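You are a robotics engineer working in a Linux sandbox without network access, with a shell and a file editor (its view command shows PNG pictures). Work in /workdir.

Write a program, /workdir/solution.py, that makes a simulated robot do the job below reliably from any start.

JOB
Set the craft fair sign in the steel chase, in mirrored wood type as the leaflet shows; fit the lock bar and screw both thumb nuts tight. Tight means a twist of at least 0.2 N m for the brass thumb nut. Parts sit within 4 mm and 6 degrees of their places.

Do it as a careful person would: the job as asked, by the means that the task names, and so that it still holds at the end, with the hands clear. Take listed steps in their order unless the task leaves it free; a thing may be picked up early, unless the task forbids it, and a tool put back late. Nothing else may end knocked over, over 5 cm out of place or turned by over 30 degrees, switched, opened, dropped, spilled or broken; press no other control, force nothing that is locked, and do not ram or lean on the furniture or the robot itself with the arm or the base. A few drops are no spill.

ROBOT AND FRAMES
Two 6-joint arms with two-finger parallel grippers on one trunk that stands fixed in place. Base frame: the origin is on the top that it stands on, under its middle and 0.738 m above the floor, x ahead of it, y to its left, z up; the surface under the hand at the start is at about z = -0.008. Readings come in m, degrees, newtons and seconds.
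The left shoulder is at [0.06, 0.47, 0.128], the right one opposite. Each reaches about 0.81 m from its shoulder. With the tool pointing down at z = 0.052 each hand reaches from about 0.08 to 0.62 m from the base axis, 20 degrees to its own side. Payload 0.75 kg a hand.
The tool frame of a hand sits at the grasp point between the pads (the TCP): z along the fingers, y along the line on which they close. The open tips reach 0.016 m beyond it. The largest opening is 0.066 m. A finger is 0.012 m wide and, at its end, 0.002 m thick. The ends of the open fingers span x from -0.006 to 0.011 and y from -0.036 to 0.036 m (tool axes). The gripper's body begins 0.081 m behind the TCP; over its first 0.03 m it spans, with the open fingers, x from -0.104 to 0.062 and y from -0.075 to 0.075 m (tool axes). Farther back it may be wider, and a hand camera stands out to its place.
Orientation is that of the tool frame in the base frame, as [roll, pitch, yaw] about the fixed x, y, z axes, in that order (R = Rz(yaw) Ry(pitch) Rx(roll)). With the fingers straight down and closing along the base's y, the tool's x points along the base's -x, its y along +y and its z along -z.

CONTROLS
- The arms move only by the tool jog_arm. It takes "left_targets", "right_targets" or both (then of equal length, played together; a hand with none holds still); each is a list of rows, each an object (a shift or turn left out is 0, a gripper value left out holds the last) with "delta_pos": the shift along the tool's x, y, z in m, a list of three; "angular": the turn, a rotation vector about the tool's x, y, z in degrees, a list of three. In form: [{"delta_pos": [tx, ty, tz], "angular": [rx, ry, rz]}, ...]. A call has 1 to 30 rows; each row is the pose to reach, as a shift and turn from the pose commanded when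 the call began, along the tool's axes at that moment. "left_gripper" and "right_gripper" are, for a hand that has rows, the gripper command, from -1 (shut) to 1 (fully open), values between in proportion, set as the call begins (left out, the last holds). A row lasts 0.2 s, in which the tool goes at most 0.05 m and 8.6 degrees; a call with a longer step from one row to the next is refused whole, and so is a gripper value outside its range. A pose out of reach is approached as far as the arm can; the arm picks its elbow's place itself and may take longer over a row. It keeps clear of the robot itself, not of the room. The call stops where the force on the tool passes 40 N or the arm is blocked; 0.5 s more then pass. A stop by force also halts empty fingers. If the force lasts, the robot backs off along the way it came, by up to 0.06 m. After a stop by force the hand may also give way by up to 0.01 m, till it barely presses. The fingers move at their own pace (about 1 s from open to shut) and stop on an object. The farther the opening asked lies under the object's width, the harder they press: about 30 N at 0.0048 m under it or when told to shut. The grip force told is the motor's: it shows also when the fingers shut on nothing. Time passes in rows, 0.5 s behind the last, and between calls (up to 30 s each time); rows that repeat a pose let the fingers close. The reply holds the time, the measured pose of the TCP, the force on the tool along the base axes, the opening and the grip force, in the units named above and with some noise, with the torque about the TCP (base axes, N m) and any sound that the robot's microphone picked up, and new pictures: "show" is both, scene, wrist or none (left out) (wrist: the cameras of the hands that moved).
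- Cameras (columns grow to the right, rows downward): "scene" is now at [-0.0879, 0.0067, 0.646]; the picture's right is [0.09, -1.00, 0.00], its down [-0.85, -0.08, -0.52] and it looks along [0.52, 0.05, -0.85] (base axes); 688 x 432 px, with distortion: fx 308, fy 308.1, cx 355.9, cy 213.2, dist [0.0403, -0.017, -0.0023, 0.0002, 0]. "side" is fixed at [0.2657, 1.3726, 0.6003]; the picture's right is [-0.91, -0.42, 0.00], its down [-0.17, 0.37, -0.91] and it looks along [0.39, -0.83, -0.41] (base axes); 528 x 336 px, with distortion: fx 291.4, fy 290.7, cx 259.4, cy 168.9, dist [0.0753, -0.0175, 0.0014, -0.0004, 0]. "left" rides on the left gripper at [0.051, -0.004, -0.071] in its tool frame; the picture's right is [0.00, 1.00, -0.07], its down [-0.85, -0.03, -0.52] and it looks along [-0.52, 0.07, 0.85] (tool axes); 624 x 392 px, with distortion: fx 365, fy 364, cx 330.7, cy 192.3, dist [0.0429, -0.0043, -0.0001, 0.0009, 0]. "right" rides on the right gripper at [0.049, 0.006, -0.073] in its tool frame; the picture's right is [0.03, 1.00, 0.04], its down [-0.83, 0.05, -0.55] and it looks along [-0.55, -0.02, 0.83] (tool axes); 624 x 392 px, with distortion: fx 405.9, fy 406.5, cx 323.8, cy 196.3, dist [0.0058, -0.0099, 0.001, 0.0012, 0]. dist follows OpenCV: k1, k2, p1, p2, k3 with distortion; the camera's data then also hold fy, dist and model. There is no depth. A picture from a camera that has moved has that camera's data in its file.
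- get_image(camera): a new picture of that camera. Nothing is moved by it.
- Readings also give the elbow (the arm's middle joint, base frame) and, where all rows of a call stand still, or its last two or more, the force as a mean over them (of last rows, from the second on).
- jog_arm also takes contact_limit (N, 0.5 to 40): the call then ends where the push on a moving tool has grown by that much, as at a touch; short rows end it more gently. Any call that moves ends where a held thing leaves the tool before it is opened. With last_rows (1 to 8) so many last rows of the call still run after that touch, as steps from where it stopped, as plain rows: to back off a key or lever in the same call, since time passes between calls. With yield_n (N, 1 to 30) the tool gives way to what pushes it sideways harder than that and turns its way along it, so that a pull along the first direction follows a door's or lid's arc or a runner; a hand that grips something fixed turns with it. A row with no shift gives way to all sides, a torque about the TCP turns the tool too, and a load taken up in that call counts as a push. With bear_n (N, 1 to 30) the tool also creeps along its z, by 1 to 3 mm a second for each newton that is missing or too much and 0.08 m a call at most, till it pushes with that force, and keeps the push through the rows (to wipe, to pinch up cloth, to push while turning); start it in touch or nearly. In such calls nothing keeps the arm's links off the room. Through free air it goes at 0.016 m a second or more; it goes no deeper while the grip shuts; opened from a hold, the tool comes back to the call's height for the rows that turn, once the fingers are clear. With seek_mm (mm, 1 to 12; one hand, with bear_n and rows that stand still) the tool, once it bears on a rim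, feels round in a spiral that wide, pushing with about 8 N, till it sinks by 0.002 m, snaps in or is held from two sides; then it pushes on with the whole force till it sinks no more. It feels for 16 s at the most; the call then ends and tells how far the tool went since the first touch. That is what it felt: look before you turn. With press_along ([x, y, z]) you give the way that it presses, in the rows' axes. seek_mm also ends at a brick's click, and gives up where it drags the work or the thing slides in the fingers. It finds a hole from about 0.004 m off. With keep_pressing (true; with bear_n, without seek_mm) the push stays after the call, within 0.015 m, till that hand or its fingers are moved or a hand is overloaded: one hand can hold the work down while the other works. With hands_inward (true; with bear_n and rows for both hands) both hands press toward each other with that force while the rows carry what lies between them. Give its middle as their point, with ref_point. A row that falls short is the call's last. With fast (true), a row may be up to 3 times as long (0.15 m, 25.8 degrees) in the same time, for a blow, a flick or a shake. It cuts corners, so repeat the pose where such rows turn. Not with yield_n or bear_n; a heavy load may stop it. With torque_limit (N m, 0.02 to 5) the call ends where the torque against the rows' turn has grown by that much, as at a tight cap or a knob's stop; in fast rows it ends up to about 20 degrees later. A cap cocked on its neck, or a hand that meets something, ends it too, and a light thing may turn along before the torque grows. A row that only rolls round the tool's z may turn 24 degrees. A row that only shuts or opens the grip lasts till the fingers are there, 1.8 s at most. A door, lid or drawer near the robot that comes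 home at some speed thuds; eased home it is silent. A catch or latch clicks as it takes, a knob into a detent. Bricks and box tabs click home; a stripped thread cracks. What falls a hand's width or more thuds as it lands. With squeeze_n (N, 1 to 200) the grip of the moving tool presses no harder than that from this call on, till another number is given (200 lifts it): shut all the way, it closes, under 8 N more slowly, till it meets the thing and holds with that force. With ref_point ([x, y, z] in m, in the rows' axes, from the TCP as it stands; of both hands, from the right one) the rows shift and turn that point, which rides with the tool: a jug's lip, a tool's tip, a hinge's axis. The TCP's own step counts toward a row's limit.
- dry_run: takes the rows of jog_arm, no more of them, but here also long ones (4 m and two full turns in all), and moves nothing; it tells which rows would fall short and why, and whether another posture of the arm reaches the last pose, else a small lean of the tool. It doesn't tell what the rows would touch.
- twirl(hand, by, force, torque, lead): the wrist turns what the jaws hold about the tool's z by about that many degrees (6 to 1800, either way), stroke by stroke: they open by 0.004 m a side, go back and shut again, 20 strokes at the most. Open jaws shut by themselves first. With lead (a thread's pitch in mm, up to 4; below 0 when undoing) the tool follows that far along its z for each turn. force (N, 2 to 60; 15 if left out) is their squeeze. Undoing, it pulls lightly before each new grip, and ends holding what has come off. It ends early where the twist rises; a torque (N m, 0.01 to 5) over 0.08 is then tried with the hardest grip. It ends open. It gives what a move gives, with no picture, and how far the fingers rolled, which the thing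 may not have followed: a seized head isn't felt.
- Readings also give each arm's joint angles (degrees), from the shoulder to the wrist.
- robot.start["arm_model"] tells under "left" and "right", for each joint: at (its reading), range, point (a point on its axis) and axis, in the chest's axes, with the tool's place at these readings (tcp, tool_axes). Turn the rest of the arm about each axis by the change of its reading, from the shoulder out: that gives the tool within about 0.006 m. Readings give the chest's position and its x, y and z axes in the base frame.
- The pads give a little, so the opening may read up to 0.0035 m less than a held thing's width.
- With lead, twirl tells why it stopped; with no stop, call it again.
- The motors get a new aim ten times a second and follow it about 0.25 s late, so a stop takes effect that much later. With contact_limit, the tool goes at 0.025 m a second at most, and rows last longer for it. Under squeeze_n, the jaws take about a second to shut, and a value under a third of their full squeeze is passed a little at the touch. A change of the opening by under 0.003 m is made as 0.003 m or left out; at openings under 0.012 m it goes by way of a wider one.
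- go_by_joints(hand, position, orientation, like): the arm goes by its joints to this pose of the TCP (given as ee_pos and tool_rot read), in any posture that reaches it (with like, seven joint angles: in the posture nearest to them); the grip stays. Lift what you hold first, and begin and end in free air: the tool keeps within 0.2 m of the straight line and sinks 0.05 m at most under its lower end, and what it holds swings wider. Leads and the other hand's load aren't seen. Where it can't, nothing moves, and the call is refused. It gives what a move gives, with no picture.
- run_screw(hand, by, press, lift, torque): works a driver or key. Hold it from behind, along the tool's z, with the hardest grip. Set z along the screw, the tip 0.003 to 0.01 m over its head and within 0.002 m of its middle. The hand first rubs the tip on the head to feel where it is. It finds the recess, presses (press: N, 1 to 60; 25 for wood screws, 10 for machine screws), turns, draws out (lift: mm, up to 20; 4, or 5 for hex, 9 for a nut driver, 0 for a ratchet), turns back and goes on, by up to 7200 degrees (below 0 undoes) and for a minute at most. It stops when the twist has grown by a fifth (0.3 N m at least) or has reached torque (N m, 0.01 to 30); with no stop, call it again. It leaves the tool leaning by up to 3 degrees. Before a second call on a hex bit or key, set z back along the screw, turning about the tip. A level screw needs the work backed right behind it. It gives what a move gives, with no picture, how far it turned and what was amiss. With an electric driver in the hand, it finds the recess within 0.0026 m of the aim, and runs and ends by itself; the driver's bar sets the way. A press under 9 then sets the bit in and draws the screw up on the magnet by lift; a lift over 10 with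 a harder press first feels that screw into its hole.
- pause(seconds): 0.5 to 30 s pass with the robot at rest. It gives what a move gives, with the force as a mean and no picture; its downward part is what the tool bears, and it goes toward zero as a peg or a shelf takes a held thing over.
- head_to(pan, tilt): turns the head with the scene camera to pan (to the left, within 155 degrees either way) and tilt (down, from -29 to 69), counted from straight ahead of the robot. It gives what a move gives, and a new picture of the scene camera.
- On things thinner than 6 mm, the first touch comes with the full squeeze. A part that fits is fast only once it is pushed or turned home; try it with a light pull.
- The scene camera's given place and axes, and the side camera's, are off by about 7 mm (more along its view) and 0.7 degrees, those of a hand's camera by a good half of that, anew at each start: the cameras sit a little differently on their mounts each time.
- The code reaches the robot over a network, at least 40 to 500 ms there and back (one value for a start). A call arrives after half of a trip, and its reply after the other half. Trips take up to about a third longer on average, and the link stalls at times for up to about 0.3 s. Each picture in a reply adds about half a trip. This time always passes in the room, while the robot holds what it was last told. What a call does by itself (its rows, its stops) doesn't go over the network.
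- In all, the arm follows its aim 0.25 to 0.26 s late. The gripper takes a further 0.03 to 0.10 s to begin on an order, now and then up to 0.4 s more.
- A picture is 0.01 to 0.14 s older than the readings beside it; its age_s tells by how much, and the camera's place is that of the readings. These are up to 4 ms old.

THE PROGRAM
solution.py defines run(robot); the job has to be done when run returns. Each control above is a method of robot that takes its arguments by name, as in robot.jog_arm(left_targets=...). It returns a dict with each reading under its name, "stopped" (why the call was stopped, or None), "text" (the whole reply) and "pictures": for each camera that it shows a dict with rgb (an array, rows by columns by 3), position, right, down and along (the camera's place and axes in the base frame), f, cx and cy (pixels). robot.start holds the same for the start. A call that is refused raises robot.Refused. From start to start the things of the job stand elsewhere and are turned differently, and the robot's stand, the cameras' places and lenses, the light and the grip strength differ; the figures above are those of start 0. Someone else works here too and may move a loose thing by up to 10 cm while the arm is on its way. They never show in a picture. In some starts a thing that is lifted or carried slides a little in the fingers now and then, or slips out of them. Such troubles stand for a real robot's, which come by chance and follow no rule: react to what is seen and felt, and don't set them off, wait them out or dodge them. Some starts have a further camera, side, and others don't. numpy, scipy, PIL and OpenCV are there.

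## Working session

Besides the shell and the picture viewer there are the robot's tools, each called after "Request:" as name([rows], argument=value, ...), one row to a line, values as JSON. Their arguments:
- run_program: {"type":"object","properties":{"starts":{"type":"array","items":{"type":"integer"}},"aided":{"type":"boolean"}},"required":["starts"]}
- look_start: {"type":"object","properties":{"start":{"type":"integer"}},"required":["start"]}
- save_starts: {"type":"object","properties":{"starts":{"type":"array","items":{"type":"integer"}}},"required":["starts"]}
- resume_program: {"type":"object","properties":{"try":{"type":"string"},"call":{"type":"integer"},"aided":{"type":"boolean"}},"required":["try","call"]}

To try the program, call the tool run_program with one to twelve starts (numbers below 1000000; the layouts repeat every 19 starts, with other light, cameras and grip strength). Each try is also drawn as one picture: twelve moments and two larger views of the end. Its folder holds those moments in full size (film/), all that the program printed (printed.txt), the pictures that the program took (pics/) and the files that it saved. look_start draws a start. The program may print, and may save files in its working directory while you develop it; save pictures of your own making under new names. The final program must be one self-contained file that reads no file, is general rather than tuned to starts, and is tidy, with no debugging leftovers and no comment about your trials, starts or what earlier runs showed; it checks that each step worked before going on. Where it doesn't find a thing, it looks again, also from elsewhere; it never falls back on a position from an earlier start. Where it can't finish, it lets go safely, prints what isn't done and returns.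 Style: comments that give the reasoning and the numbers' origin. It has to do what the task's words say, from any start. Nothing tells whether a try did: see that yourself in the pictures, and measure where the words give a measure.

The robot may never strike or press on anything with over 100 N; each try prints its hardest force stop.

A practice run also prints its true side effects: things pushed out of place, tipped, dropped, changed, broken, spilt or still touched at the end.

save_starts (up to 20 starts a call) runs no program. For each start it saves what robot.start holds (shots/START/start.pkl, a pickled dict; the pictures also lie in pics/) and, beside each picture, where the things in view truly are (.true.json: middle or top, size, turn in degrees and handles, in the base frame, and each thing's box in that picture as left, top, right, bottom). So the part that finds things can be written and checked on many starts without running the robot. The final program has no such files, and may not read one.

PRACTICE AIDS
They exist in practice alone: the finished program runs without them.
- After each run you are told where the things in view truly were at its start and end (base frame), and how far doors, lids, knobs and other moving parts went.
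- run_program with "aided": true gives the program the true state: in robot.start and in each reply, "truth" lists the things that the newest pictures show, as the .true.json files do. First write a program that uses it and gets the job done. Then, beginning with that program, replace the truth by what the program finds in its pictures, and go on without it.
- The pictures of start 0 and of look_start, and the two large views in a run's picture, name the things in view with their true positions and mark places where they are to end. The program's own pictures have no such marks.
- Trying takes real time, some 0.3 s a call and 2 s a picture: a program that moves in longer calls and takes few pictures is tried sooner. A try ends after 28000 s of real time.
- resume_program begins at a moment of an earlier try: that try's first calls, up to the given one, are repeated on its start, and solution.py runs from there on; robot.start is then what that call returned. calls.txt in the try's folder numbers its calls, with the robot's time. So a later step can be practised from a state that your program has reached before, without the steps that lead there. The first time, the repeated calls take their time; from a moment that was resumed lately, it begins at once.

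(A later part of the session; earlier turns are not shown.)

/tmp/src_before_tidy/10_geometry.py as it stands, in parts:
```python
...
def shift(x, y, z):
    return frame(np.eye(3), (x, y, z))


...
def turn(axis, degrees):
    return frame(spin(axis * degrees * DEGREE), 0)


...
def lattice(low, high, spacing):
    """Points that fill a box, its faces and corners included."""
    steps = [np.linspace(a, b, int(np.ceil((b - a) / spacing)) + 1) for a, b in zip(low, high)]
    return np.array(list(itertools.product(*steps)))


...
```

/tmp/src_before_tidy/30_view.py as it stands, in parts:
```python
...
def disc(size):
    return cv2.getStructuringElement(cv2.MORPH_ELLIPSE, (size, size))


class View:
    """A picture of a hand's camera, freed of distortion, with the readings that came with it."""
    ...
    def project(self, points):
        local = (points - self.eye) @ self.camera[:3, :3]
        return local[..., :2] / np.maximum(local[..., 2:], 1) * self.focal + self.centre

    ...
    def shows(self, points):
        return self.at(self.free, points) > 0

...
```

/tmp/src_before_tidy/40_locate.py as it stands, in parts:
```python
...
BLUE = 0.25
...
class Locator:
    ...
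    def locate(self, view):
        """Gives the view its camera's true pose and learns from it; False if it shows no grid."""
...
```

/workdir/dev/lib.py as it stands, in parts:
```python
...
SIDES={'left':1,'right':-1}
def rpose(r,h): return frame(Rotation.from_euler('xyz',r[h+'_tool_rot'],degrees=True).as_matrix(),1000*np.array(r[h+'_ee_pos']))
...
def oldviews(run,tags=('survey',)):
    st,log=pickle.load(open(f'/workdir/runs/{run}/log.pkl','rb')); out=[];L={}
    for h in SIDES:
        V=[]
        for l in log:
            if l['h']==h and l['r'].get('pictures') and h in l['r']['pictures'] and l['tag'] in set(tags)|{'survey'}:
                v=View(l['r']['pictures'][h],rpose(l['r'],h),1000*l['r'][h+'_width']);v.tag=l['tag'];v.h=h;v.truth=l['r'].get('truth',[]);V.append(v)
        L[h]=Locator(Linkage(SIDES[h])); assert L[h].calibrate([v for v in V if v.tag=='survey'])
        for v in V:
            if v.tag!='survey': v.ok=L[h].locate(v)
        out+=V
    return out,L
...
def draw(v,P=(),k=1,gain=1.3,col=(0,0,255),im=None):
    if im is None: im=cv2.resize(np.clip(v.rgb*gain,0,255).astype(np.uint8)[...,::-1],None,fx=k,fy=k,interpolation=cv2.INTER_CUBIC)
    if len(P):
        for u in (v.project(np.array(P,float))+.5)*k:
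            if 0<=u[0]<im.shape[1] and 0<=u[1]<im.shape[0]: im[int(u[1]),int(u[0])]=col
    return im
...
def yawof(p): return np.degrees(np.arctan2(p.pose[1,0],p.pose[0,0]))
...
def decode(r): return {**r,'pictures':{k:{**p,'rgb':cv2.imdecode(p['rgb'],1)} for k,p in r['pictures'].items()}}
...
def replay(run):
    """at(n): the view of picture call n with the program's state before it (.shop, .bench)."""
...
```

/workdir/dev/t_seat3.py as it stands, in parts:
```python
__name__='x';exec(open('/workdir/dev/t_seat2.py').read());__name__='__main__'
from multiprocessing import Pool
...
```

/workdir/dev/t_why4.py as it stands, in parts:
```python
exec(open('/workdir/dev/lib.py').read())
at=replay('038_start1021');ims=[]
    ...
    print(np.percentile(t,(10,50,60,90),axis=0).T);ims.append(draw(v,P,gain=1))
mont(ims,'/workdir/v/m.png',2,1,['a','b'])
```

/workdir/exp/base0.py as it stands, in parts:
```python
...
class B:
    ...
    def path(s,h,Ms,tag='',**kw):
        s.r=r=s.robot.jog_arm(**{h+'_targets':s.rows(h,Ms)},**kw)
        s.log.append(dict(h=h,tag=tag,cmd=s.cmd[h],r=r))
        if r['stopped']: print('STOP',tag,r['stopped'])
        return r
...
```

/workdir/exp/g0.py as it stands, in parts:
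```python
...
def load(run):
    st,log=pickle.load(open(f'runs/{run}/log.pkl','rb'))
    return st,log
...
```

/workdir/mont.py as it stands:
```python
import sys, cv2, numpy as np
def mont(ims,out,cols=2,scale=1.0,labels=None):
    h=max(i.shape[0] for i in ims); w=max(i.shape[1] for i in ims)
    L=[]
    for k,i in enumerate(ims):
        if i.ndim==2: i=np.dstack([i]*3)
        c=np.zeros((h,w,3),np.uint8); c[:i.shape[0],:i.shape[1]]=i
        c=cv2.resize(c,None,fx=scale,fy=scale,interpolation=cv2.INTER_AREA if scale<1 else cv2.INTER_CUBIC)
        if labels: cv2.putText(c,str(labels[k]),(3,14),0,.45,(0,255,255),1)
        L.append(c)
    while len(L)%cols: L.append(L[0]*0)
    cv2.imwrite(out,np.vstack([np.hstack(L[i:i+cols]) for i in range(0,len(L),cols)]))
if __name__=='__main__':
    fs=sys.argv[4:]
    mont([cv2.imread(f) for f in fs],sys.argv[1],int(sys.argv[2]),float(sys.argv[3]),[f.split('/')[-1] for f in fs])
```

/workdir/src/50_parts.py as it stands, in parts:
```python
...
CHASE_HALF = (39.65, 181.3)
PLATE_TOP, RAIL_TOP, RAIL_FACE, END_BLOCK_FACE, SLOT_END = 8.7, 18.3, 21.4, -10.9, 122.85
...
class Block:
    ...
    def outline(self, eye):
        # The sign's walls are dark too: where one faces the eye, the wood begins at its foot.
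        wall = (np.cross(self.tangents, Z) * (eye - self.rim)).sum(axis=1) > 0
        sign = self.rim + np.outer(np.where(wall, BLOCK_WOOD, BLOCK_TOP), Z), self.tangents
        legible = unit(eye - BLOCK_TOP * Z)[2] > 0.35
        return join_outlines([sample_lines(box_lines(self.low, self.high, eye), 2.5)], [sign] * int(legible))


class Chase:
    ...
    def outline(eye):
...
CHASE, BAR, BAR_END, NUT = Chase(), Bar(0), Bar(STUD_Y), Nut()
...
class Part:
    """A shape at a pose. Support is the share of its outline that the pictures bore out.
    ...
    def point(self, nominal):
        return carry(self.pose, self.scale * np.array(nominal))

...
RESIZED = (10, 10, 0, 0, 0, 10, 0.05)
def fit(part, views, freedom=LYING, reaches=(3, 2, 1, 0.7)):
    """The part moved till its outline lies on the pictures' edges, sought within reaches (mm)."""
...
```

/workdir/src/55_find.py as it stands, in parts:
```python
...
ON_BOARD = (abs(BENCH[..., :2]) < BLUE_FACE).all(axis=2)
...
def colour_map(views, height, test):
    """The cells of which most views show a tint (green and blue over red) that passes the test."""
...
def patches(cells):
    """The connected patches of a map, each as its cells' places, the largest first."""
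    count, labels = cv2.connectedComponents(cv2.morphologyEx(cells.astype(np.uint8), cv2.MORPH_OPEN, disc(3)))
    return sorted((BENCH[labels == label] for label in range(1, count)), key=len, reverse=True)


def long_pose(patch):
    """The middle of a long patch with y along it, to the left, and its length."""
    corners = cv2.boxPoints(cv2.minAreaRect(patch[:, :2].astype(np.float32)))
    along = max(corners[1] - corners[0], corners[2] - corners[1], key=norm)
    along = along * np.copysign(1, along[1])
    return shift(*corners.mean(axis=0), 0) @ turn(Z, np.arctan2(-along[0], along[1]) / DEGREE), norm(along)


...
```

```bash
cd /workdir && cat > /tmp/a.py <<'E'
exec(open('/workdir/dev/lib.py').read())
at=replay('039_start38000')
shop=at.shop(44)
V=[]
for n in at.calls:
    if 5<n<=42:
        r=decode(at.R[n][2]);h=list(r['pictures'])[0];v=View(r['pictures'][h],rpose(r,h),1000*r[h+'_width'])
        ok=shop.arms[h=='right'].locator.locate(v); v.n=n; V.append(v)
views=V
steel = colour_map(views, 13, lambda green, blue: (blue > -0.22) & (blue < BLUE) & (abs(green) < 0.15))
cv2.imwrite('/workdir/v/steel.png',cv2.resize(255*steel.astype(np.uint8)[::-1,::-1],None,fx=2,fy=2))
for narrowest in (11, 5):
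    broad = cv2.morphologyEx((steel & ON_BOARD).astype(np.uint8), cv2.MORPH_OPEN, disc(narrowest))
    for patch in patches(broad)[:1]:
        pose, length = long_pose(patch)
        scale = np.clip(length / (2 * CHASE_HALF[1]), 0.95, 1.07)
        print(narrowest,pose[:3,3],length,scale)
        for way, aside in itertools.product((0, 180), (0, -14)):
            guess = Part(CHASE, pose @ turn(Z, way) @ shift(aside, 0, 0), scale)
            f=fit(guess, views, RESIZED, (10, 7, 4, 2, 1, 1)); print(way,aside,f.pose[:3,3],yawof(f),f.scale,f.support)
c=shop.bench.chase
ims=[];L=[]
for v in V:
    P=c.outline(v)[0]
    if len(P)>100:
        im=draw(v,k=2)
        for u in (v.project(P)+.5)*2: cv2.circle(im,(int(u[0]),int(u[1])),1,(0,0,255),-1)
        ims.append(im);L.append(str(v.n))
mont(ims[:6],'/workdir/v/m.png',2,0.8,L)
E
python3 /tmp/a.py
```

```text
11 [-46.23  50.41   0.  ] 318.1547 0.95
0 0 [-47.6   38.74  -0.  ] -2.0948019839128342 0.9875021185425804 0.7893822408833486
0 -14 [-61.21  51.98   0.  ] -2.1108779796118258 0.8999581366214225 0.3218776356644855
180 0 [-48.09  42.85  -0.  ] 177.8556507614803 0.9793664100399385 0.20707426885082378
180 -14 [-35.32  51.59  -0.  ] 177.8769064863252 0.899988298598718 0.24739059352841763
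5 [-46.29  48.69   0.  ] 321.59155 0.95
0 0 [-47.6   38.73  -0.  ] -2.094827119610799 0.9874981765084656 0.7913104638025913
0 -14 [-61.32  49.82   0.  ] -2.097289157077849 0.9001325884875586 0.3300086513218526
180 0 [-48.09  42.81  -0.  ] 177.85520658390948 0.9793461416266503 0.2063838709816398
180 -14 [-35.1   48.48   0.  ] 177.8583342896413 0.8921371699394433 0.2593553431506856
```

View /workdir/v/m.png

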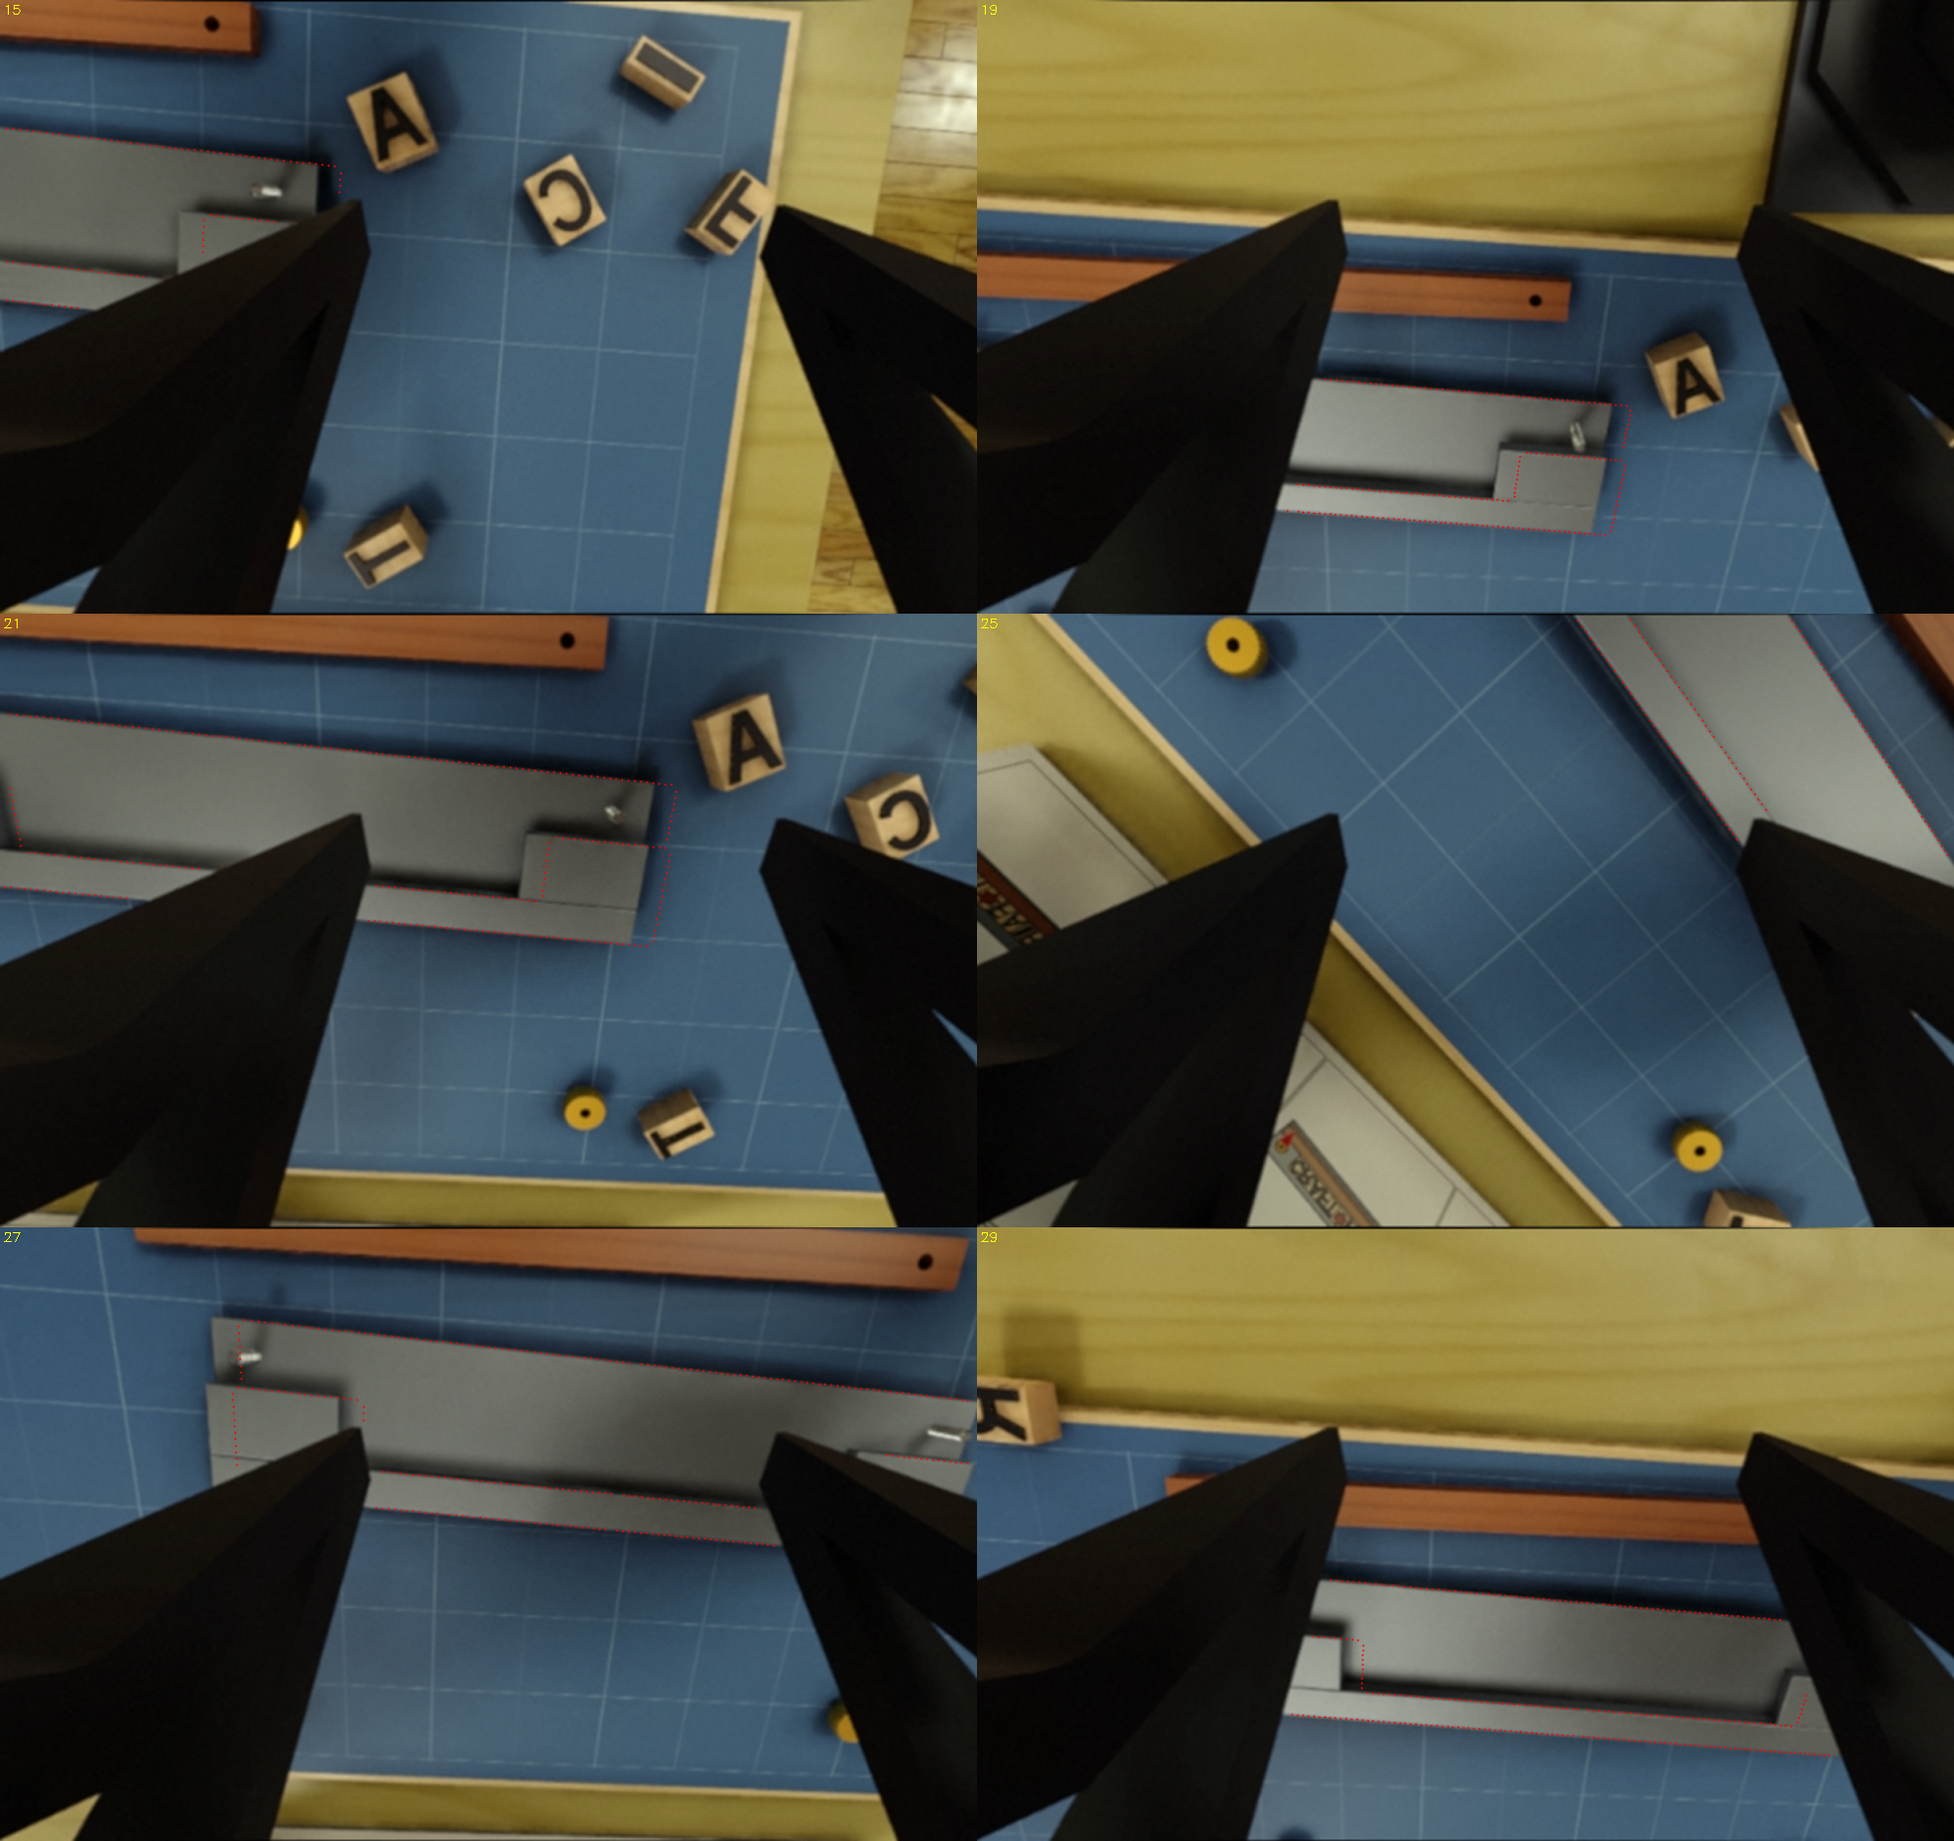

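View /workdir/v/steel.png

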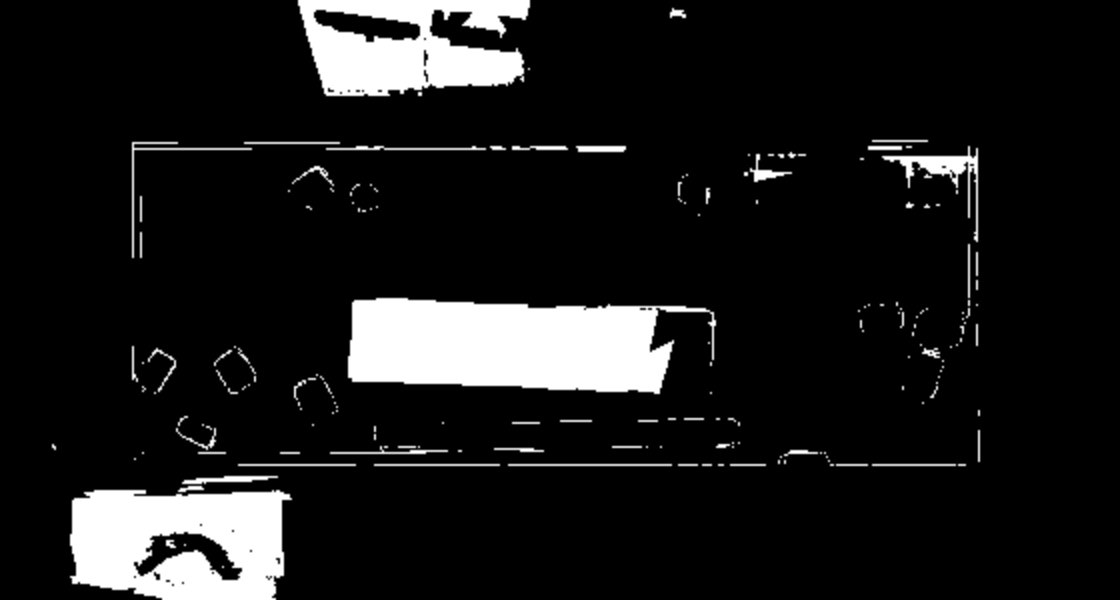

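```bash
cd /workdir && cat src/30* | sed -n 1,110p; ls -d runs/0{28,34,36,38,39}_* | wc -l; nproc; cat > /tmp/s.py <<'E'
exec(open('/workdir/dev/lib.py').read())
from multiprocessing import Pool
def survey_views(run):
    at=replay(run)
    last=[int(l.split()[0]) for l in open(f'/workdir/runs/{run}/notes.txt') if ' mount ' in l][1]
    end=[int(l.split()[0]) for l in open(f'/workdir/runs/{run}/notes.txt') if ' survey ' in l][0]
    shop=at.shop(end+2)
    V=[]
    for n in at.calls[2:]:
        if n<=last:
            r=decode(at.R[n][2]);h=list(r['pictures'])[0];v=View(r['pictures'][h],rpose(r,h),1000*r[h+'_width'])
            ok=shop.arms[h=='right'].locator.locate(v); v.n=n; v.h=h; V.append(v)
    return V,shop
def job(run):
    f=f'/workdir/v/sv_{run}.pkl'
    try:
        if not os.path.exists(f):
            V,shop=survey_views(run)
            for v in V: v.__dict__.pop('tint',None)
            c=shop.bench.chase
            pickle.dump((V,c.pose,c.scale),open(f,'wb'))
        V,pose,scale=pickle.load(open(f,'rb'))
    except Exception as e: return run+' '+repr(e)
    c=Part(CHASE,pose,scale)
    P=c.point(lattice((-30,-160,PLATE_TOP),(-15,160,PLATE_TOP),5)); P=np.vstack([P,c.point(lattice((25,-160,RAIL_TOP),(35,160,RAIL_TOP),5))])
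    Q=lattice((10,-200,0),(60,200,0),10)
    s=run
    for h in SIDES:
        T=np.vstack([v.at(v.tint,P[v.shows(P)]) for v in V if v.h==h and v.shows(P).any()])
        B=np.vstack([v.at(v.tint,Q[v.shows(Q)]) for v in V if v.h==h and v.shows(Q).any()])
        s+=f' {h[0]} {np.median(T,axis=0)} board {np.median(B,axis=0)}'
    return s
if __name__=='__main__':
    runs=[os.path.basename(d) for p in ('034','036','038','039') for d in sorted(glob.glob(f'/workdir/runs/{p}_*'))]
    for s in Pool(4).imap(job,runs): print(s)
E
df -h /workdir | tail -1; timeout 560 python3 /tmp/s.py
```

```text
# ------------------------------------------------------------------------------------------------
# Pictures, and fitting outlines to them
# ------------------------------------------------------------------------------------------------

# A finger in the tool frame, from its outline in the hand's pictures: the end of its pad runs
# between these two x at z = TIP, and its edges lead back from there in these directions.
TIP = 16
PAD_X = (-2.03, 7.62)
PAD_MIDDLE = sum(PAD_X) / 2
TIP_THICKNESS = 2.62
INNER_EDGE = np.array([-0.362, 0.101, -1])
OUTER_EDGE = np.array([0.2, 0.437, -1])


def finger_corners(opening, side):
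    """The corners of one finger's outline as its camera sees it, from the outer edge to the inner."""
    outer = np.array([PAD_X[1], opening / 2 + TIP_THICKNESS, TIP])
    inner = np.array([PAD_X[0], opening / 2, TIP])
    corners = [outer + 30 * OUTER_EDGE, outer, outer - TIP_THICKNESS * Y, inner, inner + 40 * INNER_EDGE]
    return np.array(corners) * (1, side, 1)


def pick(image, pixels):
    """The image's values at an array of pixels (rows x columns x 2)."""
    pixels = pixels.astype(np.float32)
    return cv2.remap(image, pixels[..., 0], pixels[..., 1], cv2.INTER_LINEAR)


def disc(size):
    return cv2.getStructuringElement(cv2.MORPH_ELLIPSE, (size, size))


class View:
    """A picture of a hand's camera, freed of distortion, with the readings that came with it."""

    def __init__(self, picture, reading, opening):
        self.reading, self.opening = reading, opening
        self.focal = np.array([picture["f"], picture.get("fy", picture["f"])])
        self.centre = np.array([picture["cx"], picture["cy"]])
        lens = np.vstack([np.c_[np.diag(self.focal), self.centre], Z])
        distortion = np.array(picture.get("dist", np.zeros(5)), float)
        raw = np.asarray(picture["rgb"], np.float32)
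        self.rgb = cv2.undistort(raw, lens, distortion)
        inside = cv2.undistort(np.ones_like(raw[..., 0]), lens, distortion) > 0.99
        self.free = cv2.erode(inside.astype(np.uint8), disc(7), borderValue=0)
        axes = Rotation.from_matrix(np.c_[picture["right"], picture["down"], picture["along"]]).as_matrix()
        # In the tool frame at first, and in the board's once the picture has been located.
        self.camera = inverse(reading) @ frame(axes, 1000 * np.array(picture["position"]))

    @property
    def eye(self):
        return self.camera[:3, 3]

    def tint(self):
        """The logarithms of green and of blue over red, which light and shade leave alone."""
        logarithm = np.log(cv2.GaussianBlur(self.rgb, (0, 0), 1.5) + 4)
        return logarithm[..., 1:] - logarithm[..., :1]

    def showing(self, rgb):
        """The same view with another image."""
        view = copy.copy(self)
        view.rgb = rgb.astype(np.float32)
        return view

    def project(self, points):
        local = (points - self.eye) @ self.camera[:3, :3]
        return local[..., :2] / np.maximum(local[..., 2:], 1) * self.focal + self.centre

    def rays(self, pixels):
        flat = (np.asarray(pixels) - self.centre) / self.focal
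        return flat @ self.camera[:3, :2].T + self.camera[:3, 2]

    def hit(self, pixels, height):
        """Where the pixels' rays meet a level plane."""
        rays = self.rays(pixels)
        return self.eye + rays * (height - self.eye[2]) / np.minimum(rays[..., 2:], -1e-3)

    def at(self, image, points):
        return pick(image, self.project(np.atleast_2d(points))[:, None])[:, 0]

    def shows(self, points):
        return self.at(self.free, points) > 0

    def mask_fingers(self):
        """Takes the fingers out of the free part of the picture; the camera is in the tool frame."""
        for side in (1, -1):
            corners = self.project(finger_corners(self.opening, side))
            corners[0] += 900 * unit(corners[0] - corners[1])
            corners[-1] += 900 * unit(corners[-1] - corners[-2])
            cv2.fillPoly(self.free, [corners.round().astype(np.int32)], 0)
            cv2.polylines(self.free, [corners.round().astype(np.int32)], True, 0, 9)

    def profiles(self, points, tangents, offsets):
        """The picture across an outline: its pixels, their normals (to its right) and the colours."""
        pixels = self.project(points)
        along = unit(self.project(points + 0.1 * tangents) - pixels)
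        normals = along[:, ::-1] * (-1, 1)
        across = pixels[:, None] + offsets[:, None] * normals[:, None]
        return pixels, normals, np.mean([pick(self.rgb, across + k * along[:, None]) for k in (-1.5, 0, 1.5)], axis=0)

    def edges(self, points, tangents, rising, reach):
        """The best edge within so many pixels of each point: its pixel, normal and weight (0 to 1).

        Where rising is set, the picture has to get brighter toward the right of the outline.
        """
        offsets = np.arange(-reach - 2, reach + 2.01, 0.5)
        pixels, normals, colours = self.profiles(points, tangents, offsets)
        change = 2 * gaussian_filter1d(colours, 1.6, axis=1, order=1, mode="nearest")
        steep = np.where(rising[:, None], change.sum(axis=2) / np.sqrt(3), norm(change, axis=2))
52
2
/dev/vda        252G   12G   70G  14% /
034_start1000 IndexError('list index out of range')
034_start1001 IndexError('list index out of range')
034_start1002 IndexError('list index out of range')
034_start1003 IndexError('list index out of range')
034_start1004 IndexError('list index out of range')
034_start1005 IndexError('list index out of range')
034_start1006 IndexError('list index out of range')
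034_start1007 IndexError('list index out of range')
034_start1008 IndexError('list index out of range')
034_start1009 IndexError('list index out of range')
034_start1010 IndexError('list index out of range')
034_start1011 IndexError('list index out of range')
036_start1001 l [-0.05 -0.05] board [0.24 0.56] r [0.06 0.14] board [0.36 0.7 ]
036_start1007 l [0.05 0.12] board [0.3  0.66] r [0.02 0.06] board [0.29 0.61]
036_start1012 l [-0.01 -0.02] board [0.33 0.57] r [0.04 0.05] board [0.36 0.62]
036_start1017 l [-0.05 -0.07] board [0.3  0.59] r [-0.1  -0.09] board [0.18 0.47]
038_start1013 l [-0.01  0.06] board [0.26 0.54] r [0.04 0.1 ] board [0.32 0.6 ]
038_start1014 l [-0.02  0.03] board [0.28 0.56] r [0.06 0.21] board [0.4  0.74]
038_start1015 l [-0.04 -0.02] board [0.28 0.62] r [0.02 0.09] board [0.16 0.42]
038_start1016 l [0.11 0.12] board [0.42 0.7 ] r [-0.    0.07] board [0.31 0.66]
038_start1018 l [0.06 0.04] board [0.32 0.51] r [0.05 0.01] board [0.33 0.52]
038_start1019 l [-0.03 -0.06] board [0.25 0.45] r [0.04 0.13] board [0.36 0.67]
038_start1020 l [-0.05 -0.09] board [0.27 0.43] r [ 0.04 -0.01] board [0.32 0.45]
038_start1021 l [0.06 0.08] board [0.36 0.62] r [0.05 0.08] board [0.32 0.57]
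038_start1022 l [0.02 0.03] board [0.36 0.69] r [-0.05  0.05] board [0.33 0.74]
038_start1023 l [ 0.07 -0.09] board [0.28 0.4 ] r [-0.11 -0.12] board [0.15 0.4 ]
038_start1024 l [0.03 0.07] board [0.09 0.2 ] r [0.02 0.11] board [0.35 0.63]
038_start1025 l [ 0.01 -0.  ] board [0.32 0.52] r [-0.06 -0.15] board [0.23 0.32]
039_start38000 l [ 0.01 -0.07] board [0.31 0.5 ] r [-0.23 -0.2 ] board [0.07 0.36]
039_start38001 l [ 0.02 -0.05] board [0.31 0.52] r [-0.1 -0.1] board [0.2  0.47]
039_start38002 l [0.05 0.07] board [0.37 0.69] r [0.09 0.09] board [0.36 0.57]
039_start38003 l [-0.03 -0.07] board [0.32 0.53] r [0.04 0.07] board [0.36 0.62]
039_start38004 l [-0.06  0.02] board [0.27 0.67] r [-0.02 -0.05] board [0.27 0.54]
039_start38005 l [0.06 0.03] board [0.38 0.58] r [0.   0.06] board [0.31 0.61]
039_start38006 l [-0.03  0.07] board [0.23 0.53] r [-0.02  0.07] board [0.28 0.63]
039_start38007 l [0.03 0.08] board [0.35 0.64] r [-0.04  0.04] board [0.23 0.55]
039_start38010 l [0.05 0.11] board [0.35 0.69] r [0.06 0.01] board [0.39 0.59]
039_start38012 l [0.   0.02] board [0.34 0.57] r [ 0.01 -0.07] board [0.41 0.57]
039_start38015 l [-0.   -0.03] board [0.39 0.62] r [0.04 0.08] board [0.35 0.6 ]
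039_start38016 l [0.02 0.04] board [0.31 0.57] r [-0.08 -0.08] board [0.19 0.4 ]
```

```bash
cd /workdir && cat src/40*; sed -n 110,180p src/30*; grep -n "tint\|BLUE\b" src/* | cut -c1-170
```

```text
# ------------------------------------------------------------------------------------------------
# Where a hand truly is
# ------------------------------------------------------------------------------------------------

# The work board: half its size, half the size of its blue face, and the pitch of the grid, which
# has a crossing in the middle. The table lies one board's thickness lower.
BOARD = np.array([170, 430])
BLUE_FACE = np.array([164, 424])
PITCH = 50
TABLE = -12
# Blue over red (see View.tint) is over 0.35 on the board and under 0.15 on steel.
BLUE = 0.25


def blue_mask(view):
    return ((view.tint[..., 1] > BLUE) & (view.tint[..., 0] > 0) & (view.rgb[..., 2] > 25)) * view.free


def grid_pixels(view):
    """Pixels in the middle of thin bright lines on blue, and the lines' directions."""
    blue = cv2.erode(blue_mask(view), disc(11)) > 0
    if not blue.any():
        return np.zeros((2, 0, 2))
    light = np.log(cv2.GaussianBlur(view.rgb @ np.float32([0.4, 0.45, 0.15]), (0, 0), 1.5) + 3)
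    dx, dy = (cv2.Sobel(light, -1, *order, scale=1 / 8) for order in ((1, 0), (0, 1)))
    dxx, dxy, dyy = (cv2.Sobel(light, -1, *order, scale=1 / 4) for order in ((2, 0), (1, 1), (0, 2)))
    across = np.arctan2(cv2.GaussianBlur(-2 * dxy, (0, 0), 1), cv2.GaussianBlur(dyy - dxx, (0, 0), 1)) / 2
    nx, ny = np.cos(across), np.sin(across)
    bend = dxx * nx * nx + 2 * dxy * nx * ny + dyy * ny * ny
    crest = -(dx * nx + dy * ny) / np.minimum(bend, -1e-9)
    ridge = blue & (bend < -3.5 * np.median(abs(bend[blue]))) & (abs(crest) < 0.6)
    _, labels, sizes, _ = cv2.connectedComponentsWithStats(ridge.astype(np.uint8))
    ridge &= (sizes[:, 2:4].max(axis=1) >= 12)[labels]
    normals = np.c_[nx[ridge], ny[ridge]]
    return np.argwhere(ridge)[:, ::-1] + crest[ridge, None] * normals, normals[:, ::-1] * (-1, 1)


class Locator:
    """Turns an arm's readings into true poses: a Kalman filter that each picture corrects.

    Its state is the board's place (x, y, z, turn), each joint's offset, each joint's give under
    load, a fixed step in the tool frame, and a local step for what these leave over, which fades
    as the hand moves on.
    """

    PLACE, OFFSETS, GIVE, FIXED, LOCAL = slice(0, 4), slice(4, 10), slice(10, 16), slice(16, 22), slice(22, 28)
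    SPREAD = np.r_[60, 60, 8, 5 * DEGREE, [2.2] * 6, 0.01, 0.12, 0.25, 0.6, 0.6, 0.01,
                   np.repeat([1, 0.3 * DEGREE, 0.9, 0.25 * DEGREE], 3)]

    def __init__(self, linkage):
        self.linkage = linkage
        self.state = np.zeros(len(self.SPREAD))
        # Till it has been seen, the board is taken to lie in the middle of what the arms reach.
        self.state[:2] = 370, 100
        self.covariance = None
        self.mount, self.calibrated = None, False
        self.last_reading = np.eye(4)

    @property
    def base(self):
        """The pose of the robot's base frame."""
        return self._base(self.state)

    def _base(self, state):
        return inverse(frame(spin(Z * state[self.PLACE][3]), state[self.PLACE][:3]))

    def _kept(self, reading):
        distance, degrees = apart(self.last_reading, reading)
        return 0.98 * np.exp(-distance / 200 - degrees / 90)

    def true_pose(self, reading, state=None):
        state = self.state if state is None else state
        joints = self.linkage.joints(reading)
        actual = joints + state[self.OFFSETS] + state[self.GIVE] * self.linkage.loads(joints)
        # Out of reach the ideal arm falls short of the reading; that remainder is kept.
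        remainder = inverse(self.linkage.tool(joints)) @ reading
        tool = self._base(state) @ self.linkage.tool(actual) @ nudge(remainder, state[self.FIXED])
        return nudge(tool, self._kept(reading) * state[self.LOCAL])

    def reading_for(self, pose):
        reading = inverse(self.base) @ pose
        for _ in range(3):
            reading = reading @ inverse(self.true_pose(reading)) @ pose
        return reading

    def _slopes(self, reading):
        pose = self.true_pose(reading)
        steps = [gap(pose, self.true_pose(reading, self.state + change)) for change in np.diag(self.SPREAD / 100)]
        return np.transpose(steps) * 100 / self.SPREAD

    def _forget(self, views):
        """The joints are off by degrees, but so that the fingertips are off by millimetres only."""
        slopes = np.vstack([self._slopes(view.reading)[:3] for view in views])
        slopes[:, self.PLACE] = 0
        self.covariance = np.linalg.inv(np.diag(self.SPREAD**-2.0) + slopes.T @ slopes / (7**2 * len(views)))

    def calibrate(self, views):
        """Locates views taken with open fingers; True if that worked.

        The first time, the camera's mount and the board have to be found in them.
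        """
        if not self.calibrated:
            if len(views) < 3 or (mount := camera_mount(views)) is None:
                return False
            self.mount = mount
            for view in views:
                view.camera = self.mount
                view.mask_fingers()
            views = sorted(views, key=lambda view: -blue_mask(view).sum(dtype=int))
            self._forget(views)
            located = [view for view in views if self.locate(view)]
            if len(located) < 2:
                return False
            # So far the origin is just some crossing of the grid. The edges of the blue face tell which.
            self.state[:3] = carry(inverse(self.base), self._middle(located))
            self._forget(views)
            self.calibrated = True
        for view in 2 * views:
            self.locate(view)
        return True

    @staticmethod
    def _middle(views):
        places, votes = [], []
        for view in views:
            rows, columns = 6 * np.argwhere(view.free[::6, ::6]).T
            places.append(view.hit(np.c_[columns, rows], 0)[:, :2])
            # Parts hide some of the board, so what isn't blue counts for less.
            votes.append(np.where(blue_mask(view)[rows, columns], 1, -0.5))
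        places, votes = np.vstack(places), np.concatenate(votes)
        crossings = lattice((-300, -600, 0), (300, 600, 0), PITCH)
        return max(crossings, key=lambda middle: votes[(abs(places - middle[:2]) < BLUE_FACE).all(axis=1)].sum())

    def locate(self, view):
        """Gives the view its camera's true pose and learns from it; False if it shows no grid."""
        kept = self._kept(view.reading)
        self.last_reading = view.reading
        self.state[self.LOCAL] *= kept
        self.covariance[self.LOCAL] *= kept
        self.covariance[:, self.LOCAL] *= kept
        self.covariance[self.LOCAL, self.LOCAL] += (1 - kept**2) * np.diag(self.SPREAD[self.LOCAL] ** 2)

        view.camera = self.mount
        view.mask_fingers()
        expected, slopes = self.true_pose(view.reading), self._slopes(view.reading)
        doubt = slopes @ self.covariance @ slopes.T
        found = self._match_grid(view, expected, doubt)
        if found:
            tool, information = found
            gain = self.covariance @ slopes.T
            for _ in range(3):
                self.state += gain @ np.linalg.solve(doubt, gap(self.true_pose(view.reading), tool))
            self.covariance -= gain @ information @ np.linalg.solve(np.eye(6) + doubt @ information, gain.T)
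            self.covariance = (self.covariance + self.covariance.T) / 2
        view.camera = self.true_pose(view.reading) @ self.mount
        return bool(found)

    def _match_grid(self, view, expected, doubt):
        """The tool's pose that puts the lines in the picture on the grid, and how sure it is."""
        pixels, along = grid_pixels(view)
        if len(pixels) < 60:
            return None
        view.camera = expected @ self.mount
        across = abs(view.hit(pixels + along, 0) - view.hit(pixels, 0))[:, :2].argmin(axis=1)
        stiffness = np.linalg.inv(doubt)

        def refine(tool, hold, softnesses):
            for softness in softnesses:
                view.camera = tool @ self.mount
                points = view.hit(pixels, 0)
                points += np.eye(3)[across] * (PITCH * np.round(points / PITCH) - points)
                normals = unit(view.project(points + np.eye(3)[1 - across]) - view.project(points))[:, ::-1] * (-1, 1)
                errors, slopes = view.pulls(points, pixels, normals)
                slopes = -np.c_[slopes, np.cross(points - tool[:3, 3], slopes)]
                step, information = robust_step(errors, slopes, 1, softness, hold, gap(expected, tool))
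                tool = nudge(tool, step)
            return tool, information, np.mean(abs(errors) < 1.2)

        tool = nudge(expected, self._coarse_step(view, expected, doubt, pixels, across))
        tool = refine(tool, np.linalg.inv(4 * doubt + np.diag([900, 900, 0, 0, 0, 0])), (6, 3, 1))[0]
        cells = [moved(tool, cell) for cell in lattice((-PITCH, -PITCH, 0), (PITCH, PITCH, 0), PITCH)]

        def surprise(pose):
            return gap(expected, pose) @ stiffness @ gap(expected, pose)

        tool, information, share = refine(min(cells, key=surprise), stiffness, (0.7, 0.5))
        return (tool, information) if share > 0.6 and surprise(tool) < 100 else None

    @staticmethod
    def _coarse_step(view, expected, doubt, pixels, across):
        """Tries many tilts and heights and keeps that at which the lines repeat best at the pitch."""
        steps = np.random.default_rng(0).multivariate_normal(np.zeros(6), 1.5 * doubt, 800)
        steps[:, :2] = 0
        rotations = Rotation.from_rotvec(steps[:, 3:]).as_matrix()
        some = slice(None, None, 1 + len(pixels) // 250)
        eyes = (rotations @ (view.eye - expected[:3, 3]) + expected[:3, 3] + steps[:, :3])[..., None]
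        rays = rotations @ view.rays(pixels[some]).T
        places = (eyes - rays * eyes[:, 2:] / rays[:, 2:])[:, :2]
        beats = (np.exp(2j * np.pi * places / PITCH) * np.eye(2)[across[some]].T).sum(axis=2)
        best = abs(beats).sum(axis=1).argmax()
        return np.r_[-np.angle(beats[best]) * PITCH / (2 * np.pi), steps[best, 2:]]
        steep = np.where(rising[:, None], change.sum(axis=2) / np.sqrt(3), norm(change, axis=2))
        merit = steep * np.exp(-0.5 * (offsets / reach) ** 2) * (abs(offsets) <= reach)
        merit *= pick(self.free, pixels[:, None] + offsets[:, None] * normals[:, None])
        offset, height = best_peaks(offsets, steep, merit)
        # At middle grey, grain makes steps of up to 1.5 levels a pixel, and from 6 on an edge counts
        # in full. In the shade less will do.
        height = height * 130 / (30 + np.clip(colours.mean(axis=(1, 2)), 0, 100))
        return pixels + offset[:, None] * normals, normals, np.clip((height - 1.5) / 4.5, 0, 1)

    def pulls(self, points, pixels, normals):
        """How many pixels points lie off their edges, and the pixels that a shift of 1 mm makes up."""
        local = (points - self.eye) @ self.camera[:3, :3]
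        scaled = normals * self.focal
        slope = np.c_[scaled, -(scaled * local[:, :2]).sum(axis=1) / local[:, 2]] / local[:, 2:]
        return ((pixels - self.project(points)) * normals).sum(axis=1), slope @ self.camera[:3, :3].T


def best_peaks(offsets, curves, merit):
    """The place and height of each curve's peak of greatest merit; the height is 0 if it has none."""
    left, middle, right = curves[:, :-2], curves[:, 1:-1], curves[:, 2:]
    merit = merit[:, 1:-1] * ((middle >= left) & (middle >= right))
    best = np.arange(len(curves)), merit.argmax(axis=1)
    between = (left - right)[best] / np.minimum((left - 2 * middle + right)[best], -1e-6) / 2
    place = offsets[best[1] + 1] + np.clip(between, -0.5, 0.5) * (offsets[1] - offsets[0])
    return place, middle[best] * (merit[best] > 0)


def robust_step(errors, slopes, weights, softness, stiffness, drift):
    """A least-squares step that gives little say to errors beyond softness (Cauchy weights).

    Stiffness holds the unknowns to their first guess, from which they have drifted so far. Returns
    the step and the information in the errors. Neighbouring points share their errors, so each
    counts as if it were three times as rough as it is.
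    """
    step = np.zeros(len(drift))
    for _ in range(5):
        say = weights / (softness**2 + (errors - slopes @ step) ** 2) / 9
        information = (slopes.T * say) @ slopes
        step = np.linalg.solve(information + stiffness, (slopes.T * say) @ errors - stiffness @ drift)
    return step, information


def camera_mount(views):
    """The camera's true pose in the tool frame, from the outline of the open fingers, if it fits.

    The given pose is off by some 4 mm and a third of a degree. The views have to show different
    things behind the fingers: in their upper quartile only the fingers stay dark and colourless.
    The first steps go by colour alone, as a lit facet of a finger makes an edge in the brightness.
    """
    stack = views[0].showing(np.percentile([view.rgb for view in views], 75, axis=0))
    colour = np.percentile([np.ptp(cv2.blur(view.rgb, (3, 3)), axis=2) for view in views], 75, axis=0)
    coloured = np.dstack(3 * [200 * np.clip(colour / np.median(colour), 0.25, 0.6)])
    given = stack.camera
    lines = []
    for side in (1, -1):
        corners = finger_corners(stack.opening, side)
        lines += [corners[k:k + 2][::side] for k in (0, 2, 3)]
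    points, tangents = sample_lines(lines, 1.4)
    stiffness = np.diag(np.repeat([4, 0.3 * DEGREE], 3) ** -2.0)
    for reach in (60, 40, 30, 20, 12, 8, 5, 3, 2, 2):
        view = stack.showing(coloured) if reach > 3 else stack
        pixels, normals, weights = view.edges(points, tangents, np.ones(len(points), bool), reach)
        errors, slopes = view.pulls(points, pixels, normals)
        slopes = -np.c_[slopes, np.cross(points - view.eye, slopes)]
        step, _ = robust_step(errors, slopes, weights, reach / 8, stiffness, gap(given, view.camera))
        stack.camera = nudge(stack.camera, step)
    note('mount', six(gap(given, stack.camera)), np.mean(weights * (abs(errors) < 1)) / np.mean(stack.shows(points)), np.median(abs(errors[weights > .5])))  #DEV
    return stack.camera if np.sum(weights * (abs(errors) < 1)) > 0.85 * np.sum(stack.shows(points)) else None
src/30_view.py:55:    def tint(self):
src/40_locate.py:11:# Blue over red (see View.tint) is over 0.35 on the board and under 0.15 on steel.
src/40_locate.py:12:BLUE = 0.25
src/40_locate.py:16:    return ((view.tint[..., 1] > BLUE) & (view.tint[..., 0] > 0) & (view.rgb[..., 2] > 25)) * view.free
src/55_find.py:20:    """The cells of which most views show a tint (green and blue over red) that passes the test."""
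src/55_find.py:23:        tint, seen = from_above(view, view.tint, height)
src/55_find.py:24:        votes += seen * np.where(test(tint[..., 0], tint[..., 1]), 1, -0.9)
src/55_find.py:48:    steel = colour_map(views, 13, lambda green, blue: (blue > -0.22) & (blue < BLUE) & (abs(green) < 0.15))
src/55_find.py:72:            tinted = [view.showing(400 * np.clip(view.tint[..., [0, 0, 0]] - limit, -0.1, 0.1)) for view in views]
src/55_find.py:78:                rough = [fit(Part(BAR, place @ lie, scale), tinted, freedom, (9, 6, 4, 2)) for place in places]
src/55_find.py:87:    tint, seen = from_above(view, view.tint, NUT_TOP)
src/55_find.py:90:        for patch in patches(seen & (tint[..., 1] - tint[..., 0] < limit) & (tint[..., 0] > -0.5)):
src/55_find.py:283:    strokes = (around > 15) & (warmth < 0.35 * around) & (view.tint[..., 1] < BLUE + 0.1)
src/55_find.py:284:    layers, seen = from_above(view, np.dstack([strokes, view.tint]), 16)
src/80_bar.py:82:    wood, steel = (np.median(view.at(view.tint, points)[:, 1]) for points in (top, top + 24 * across))
```

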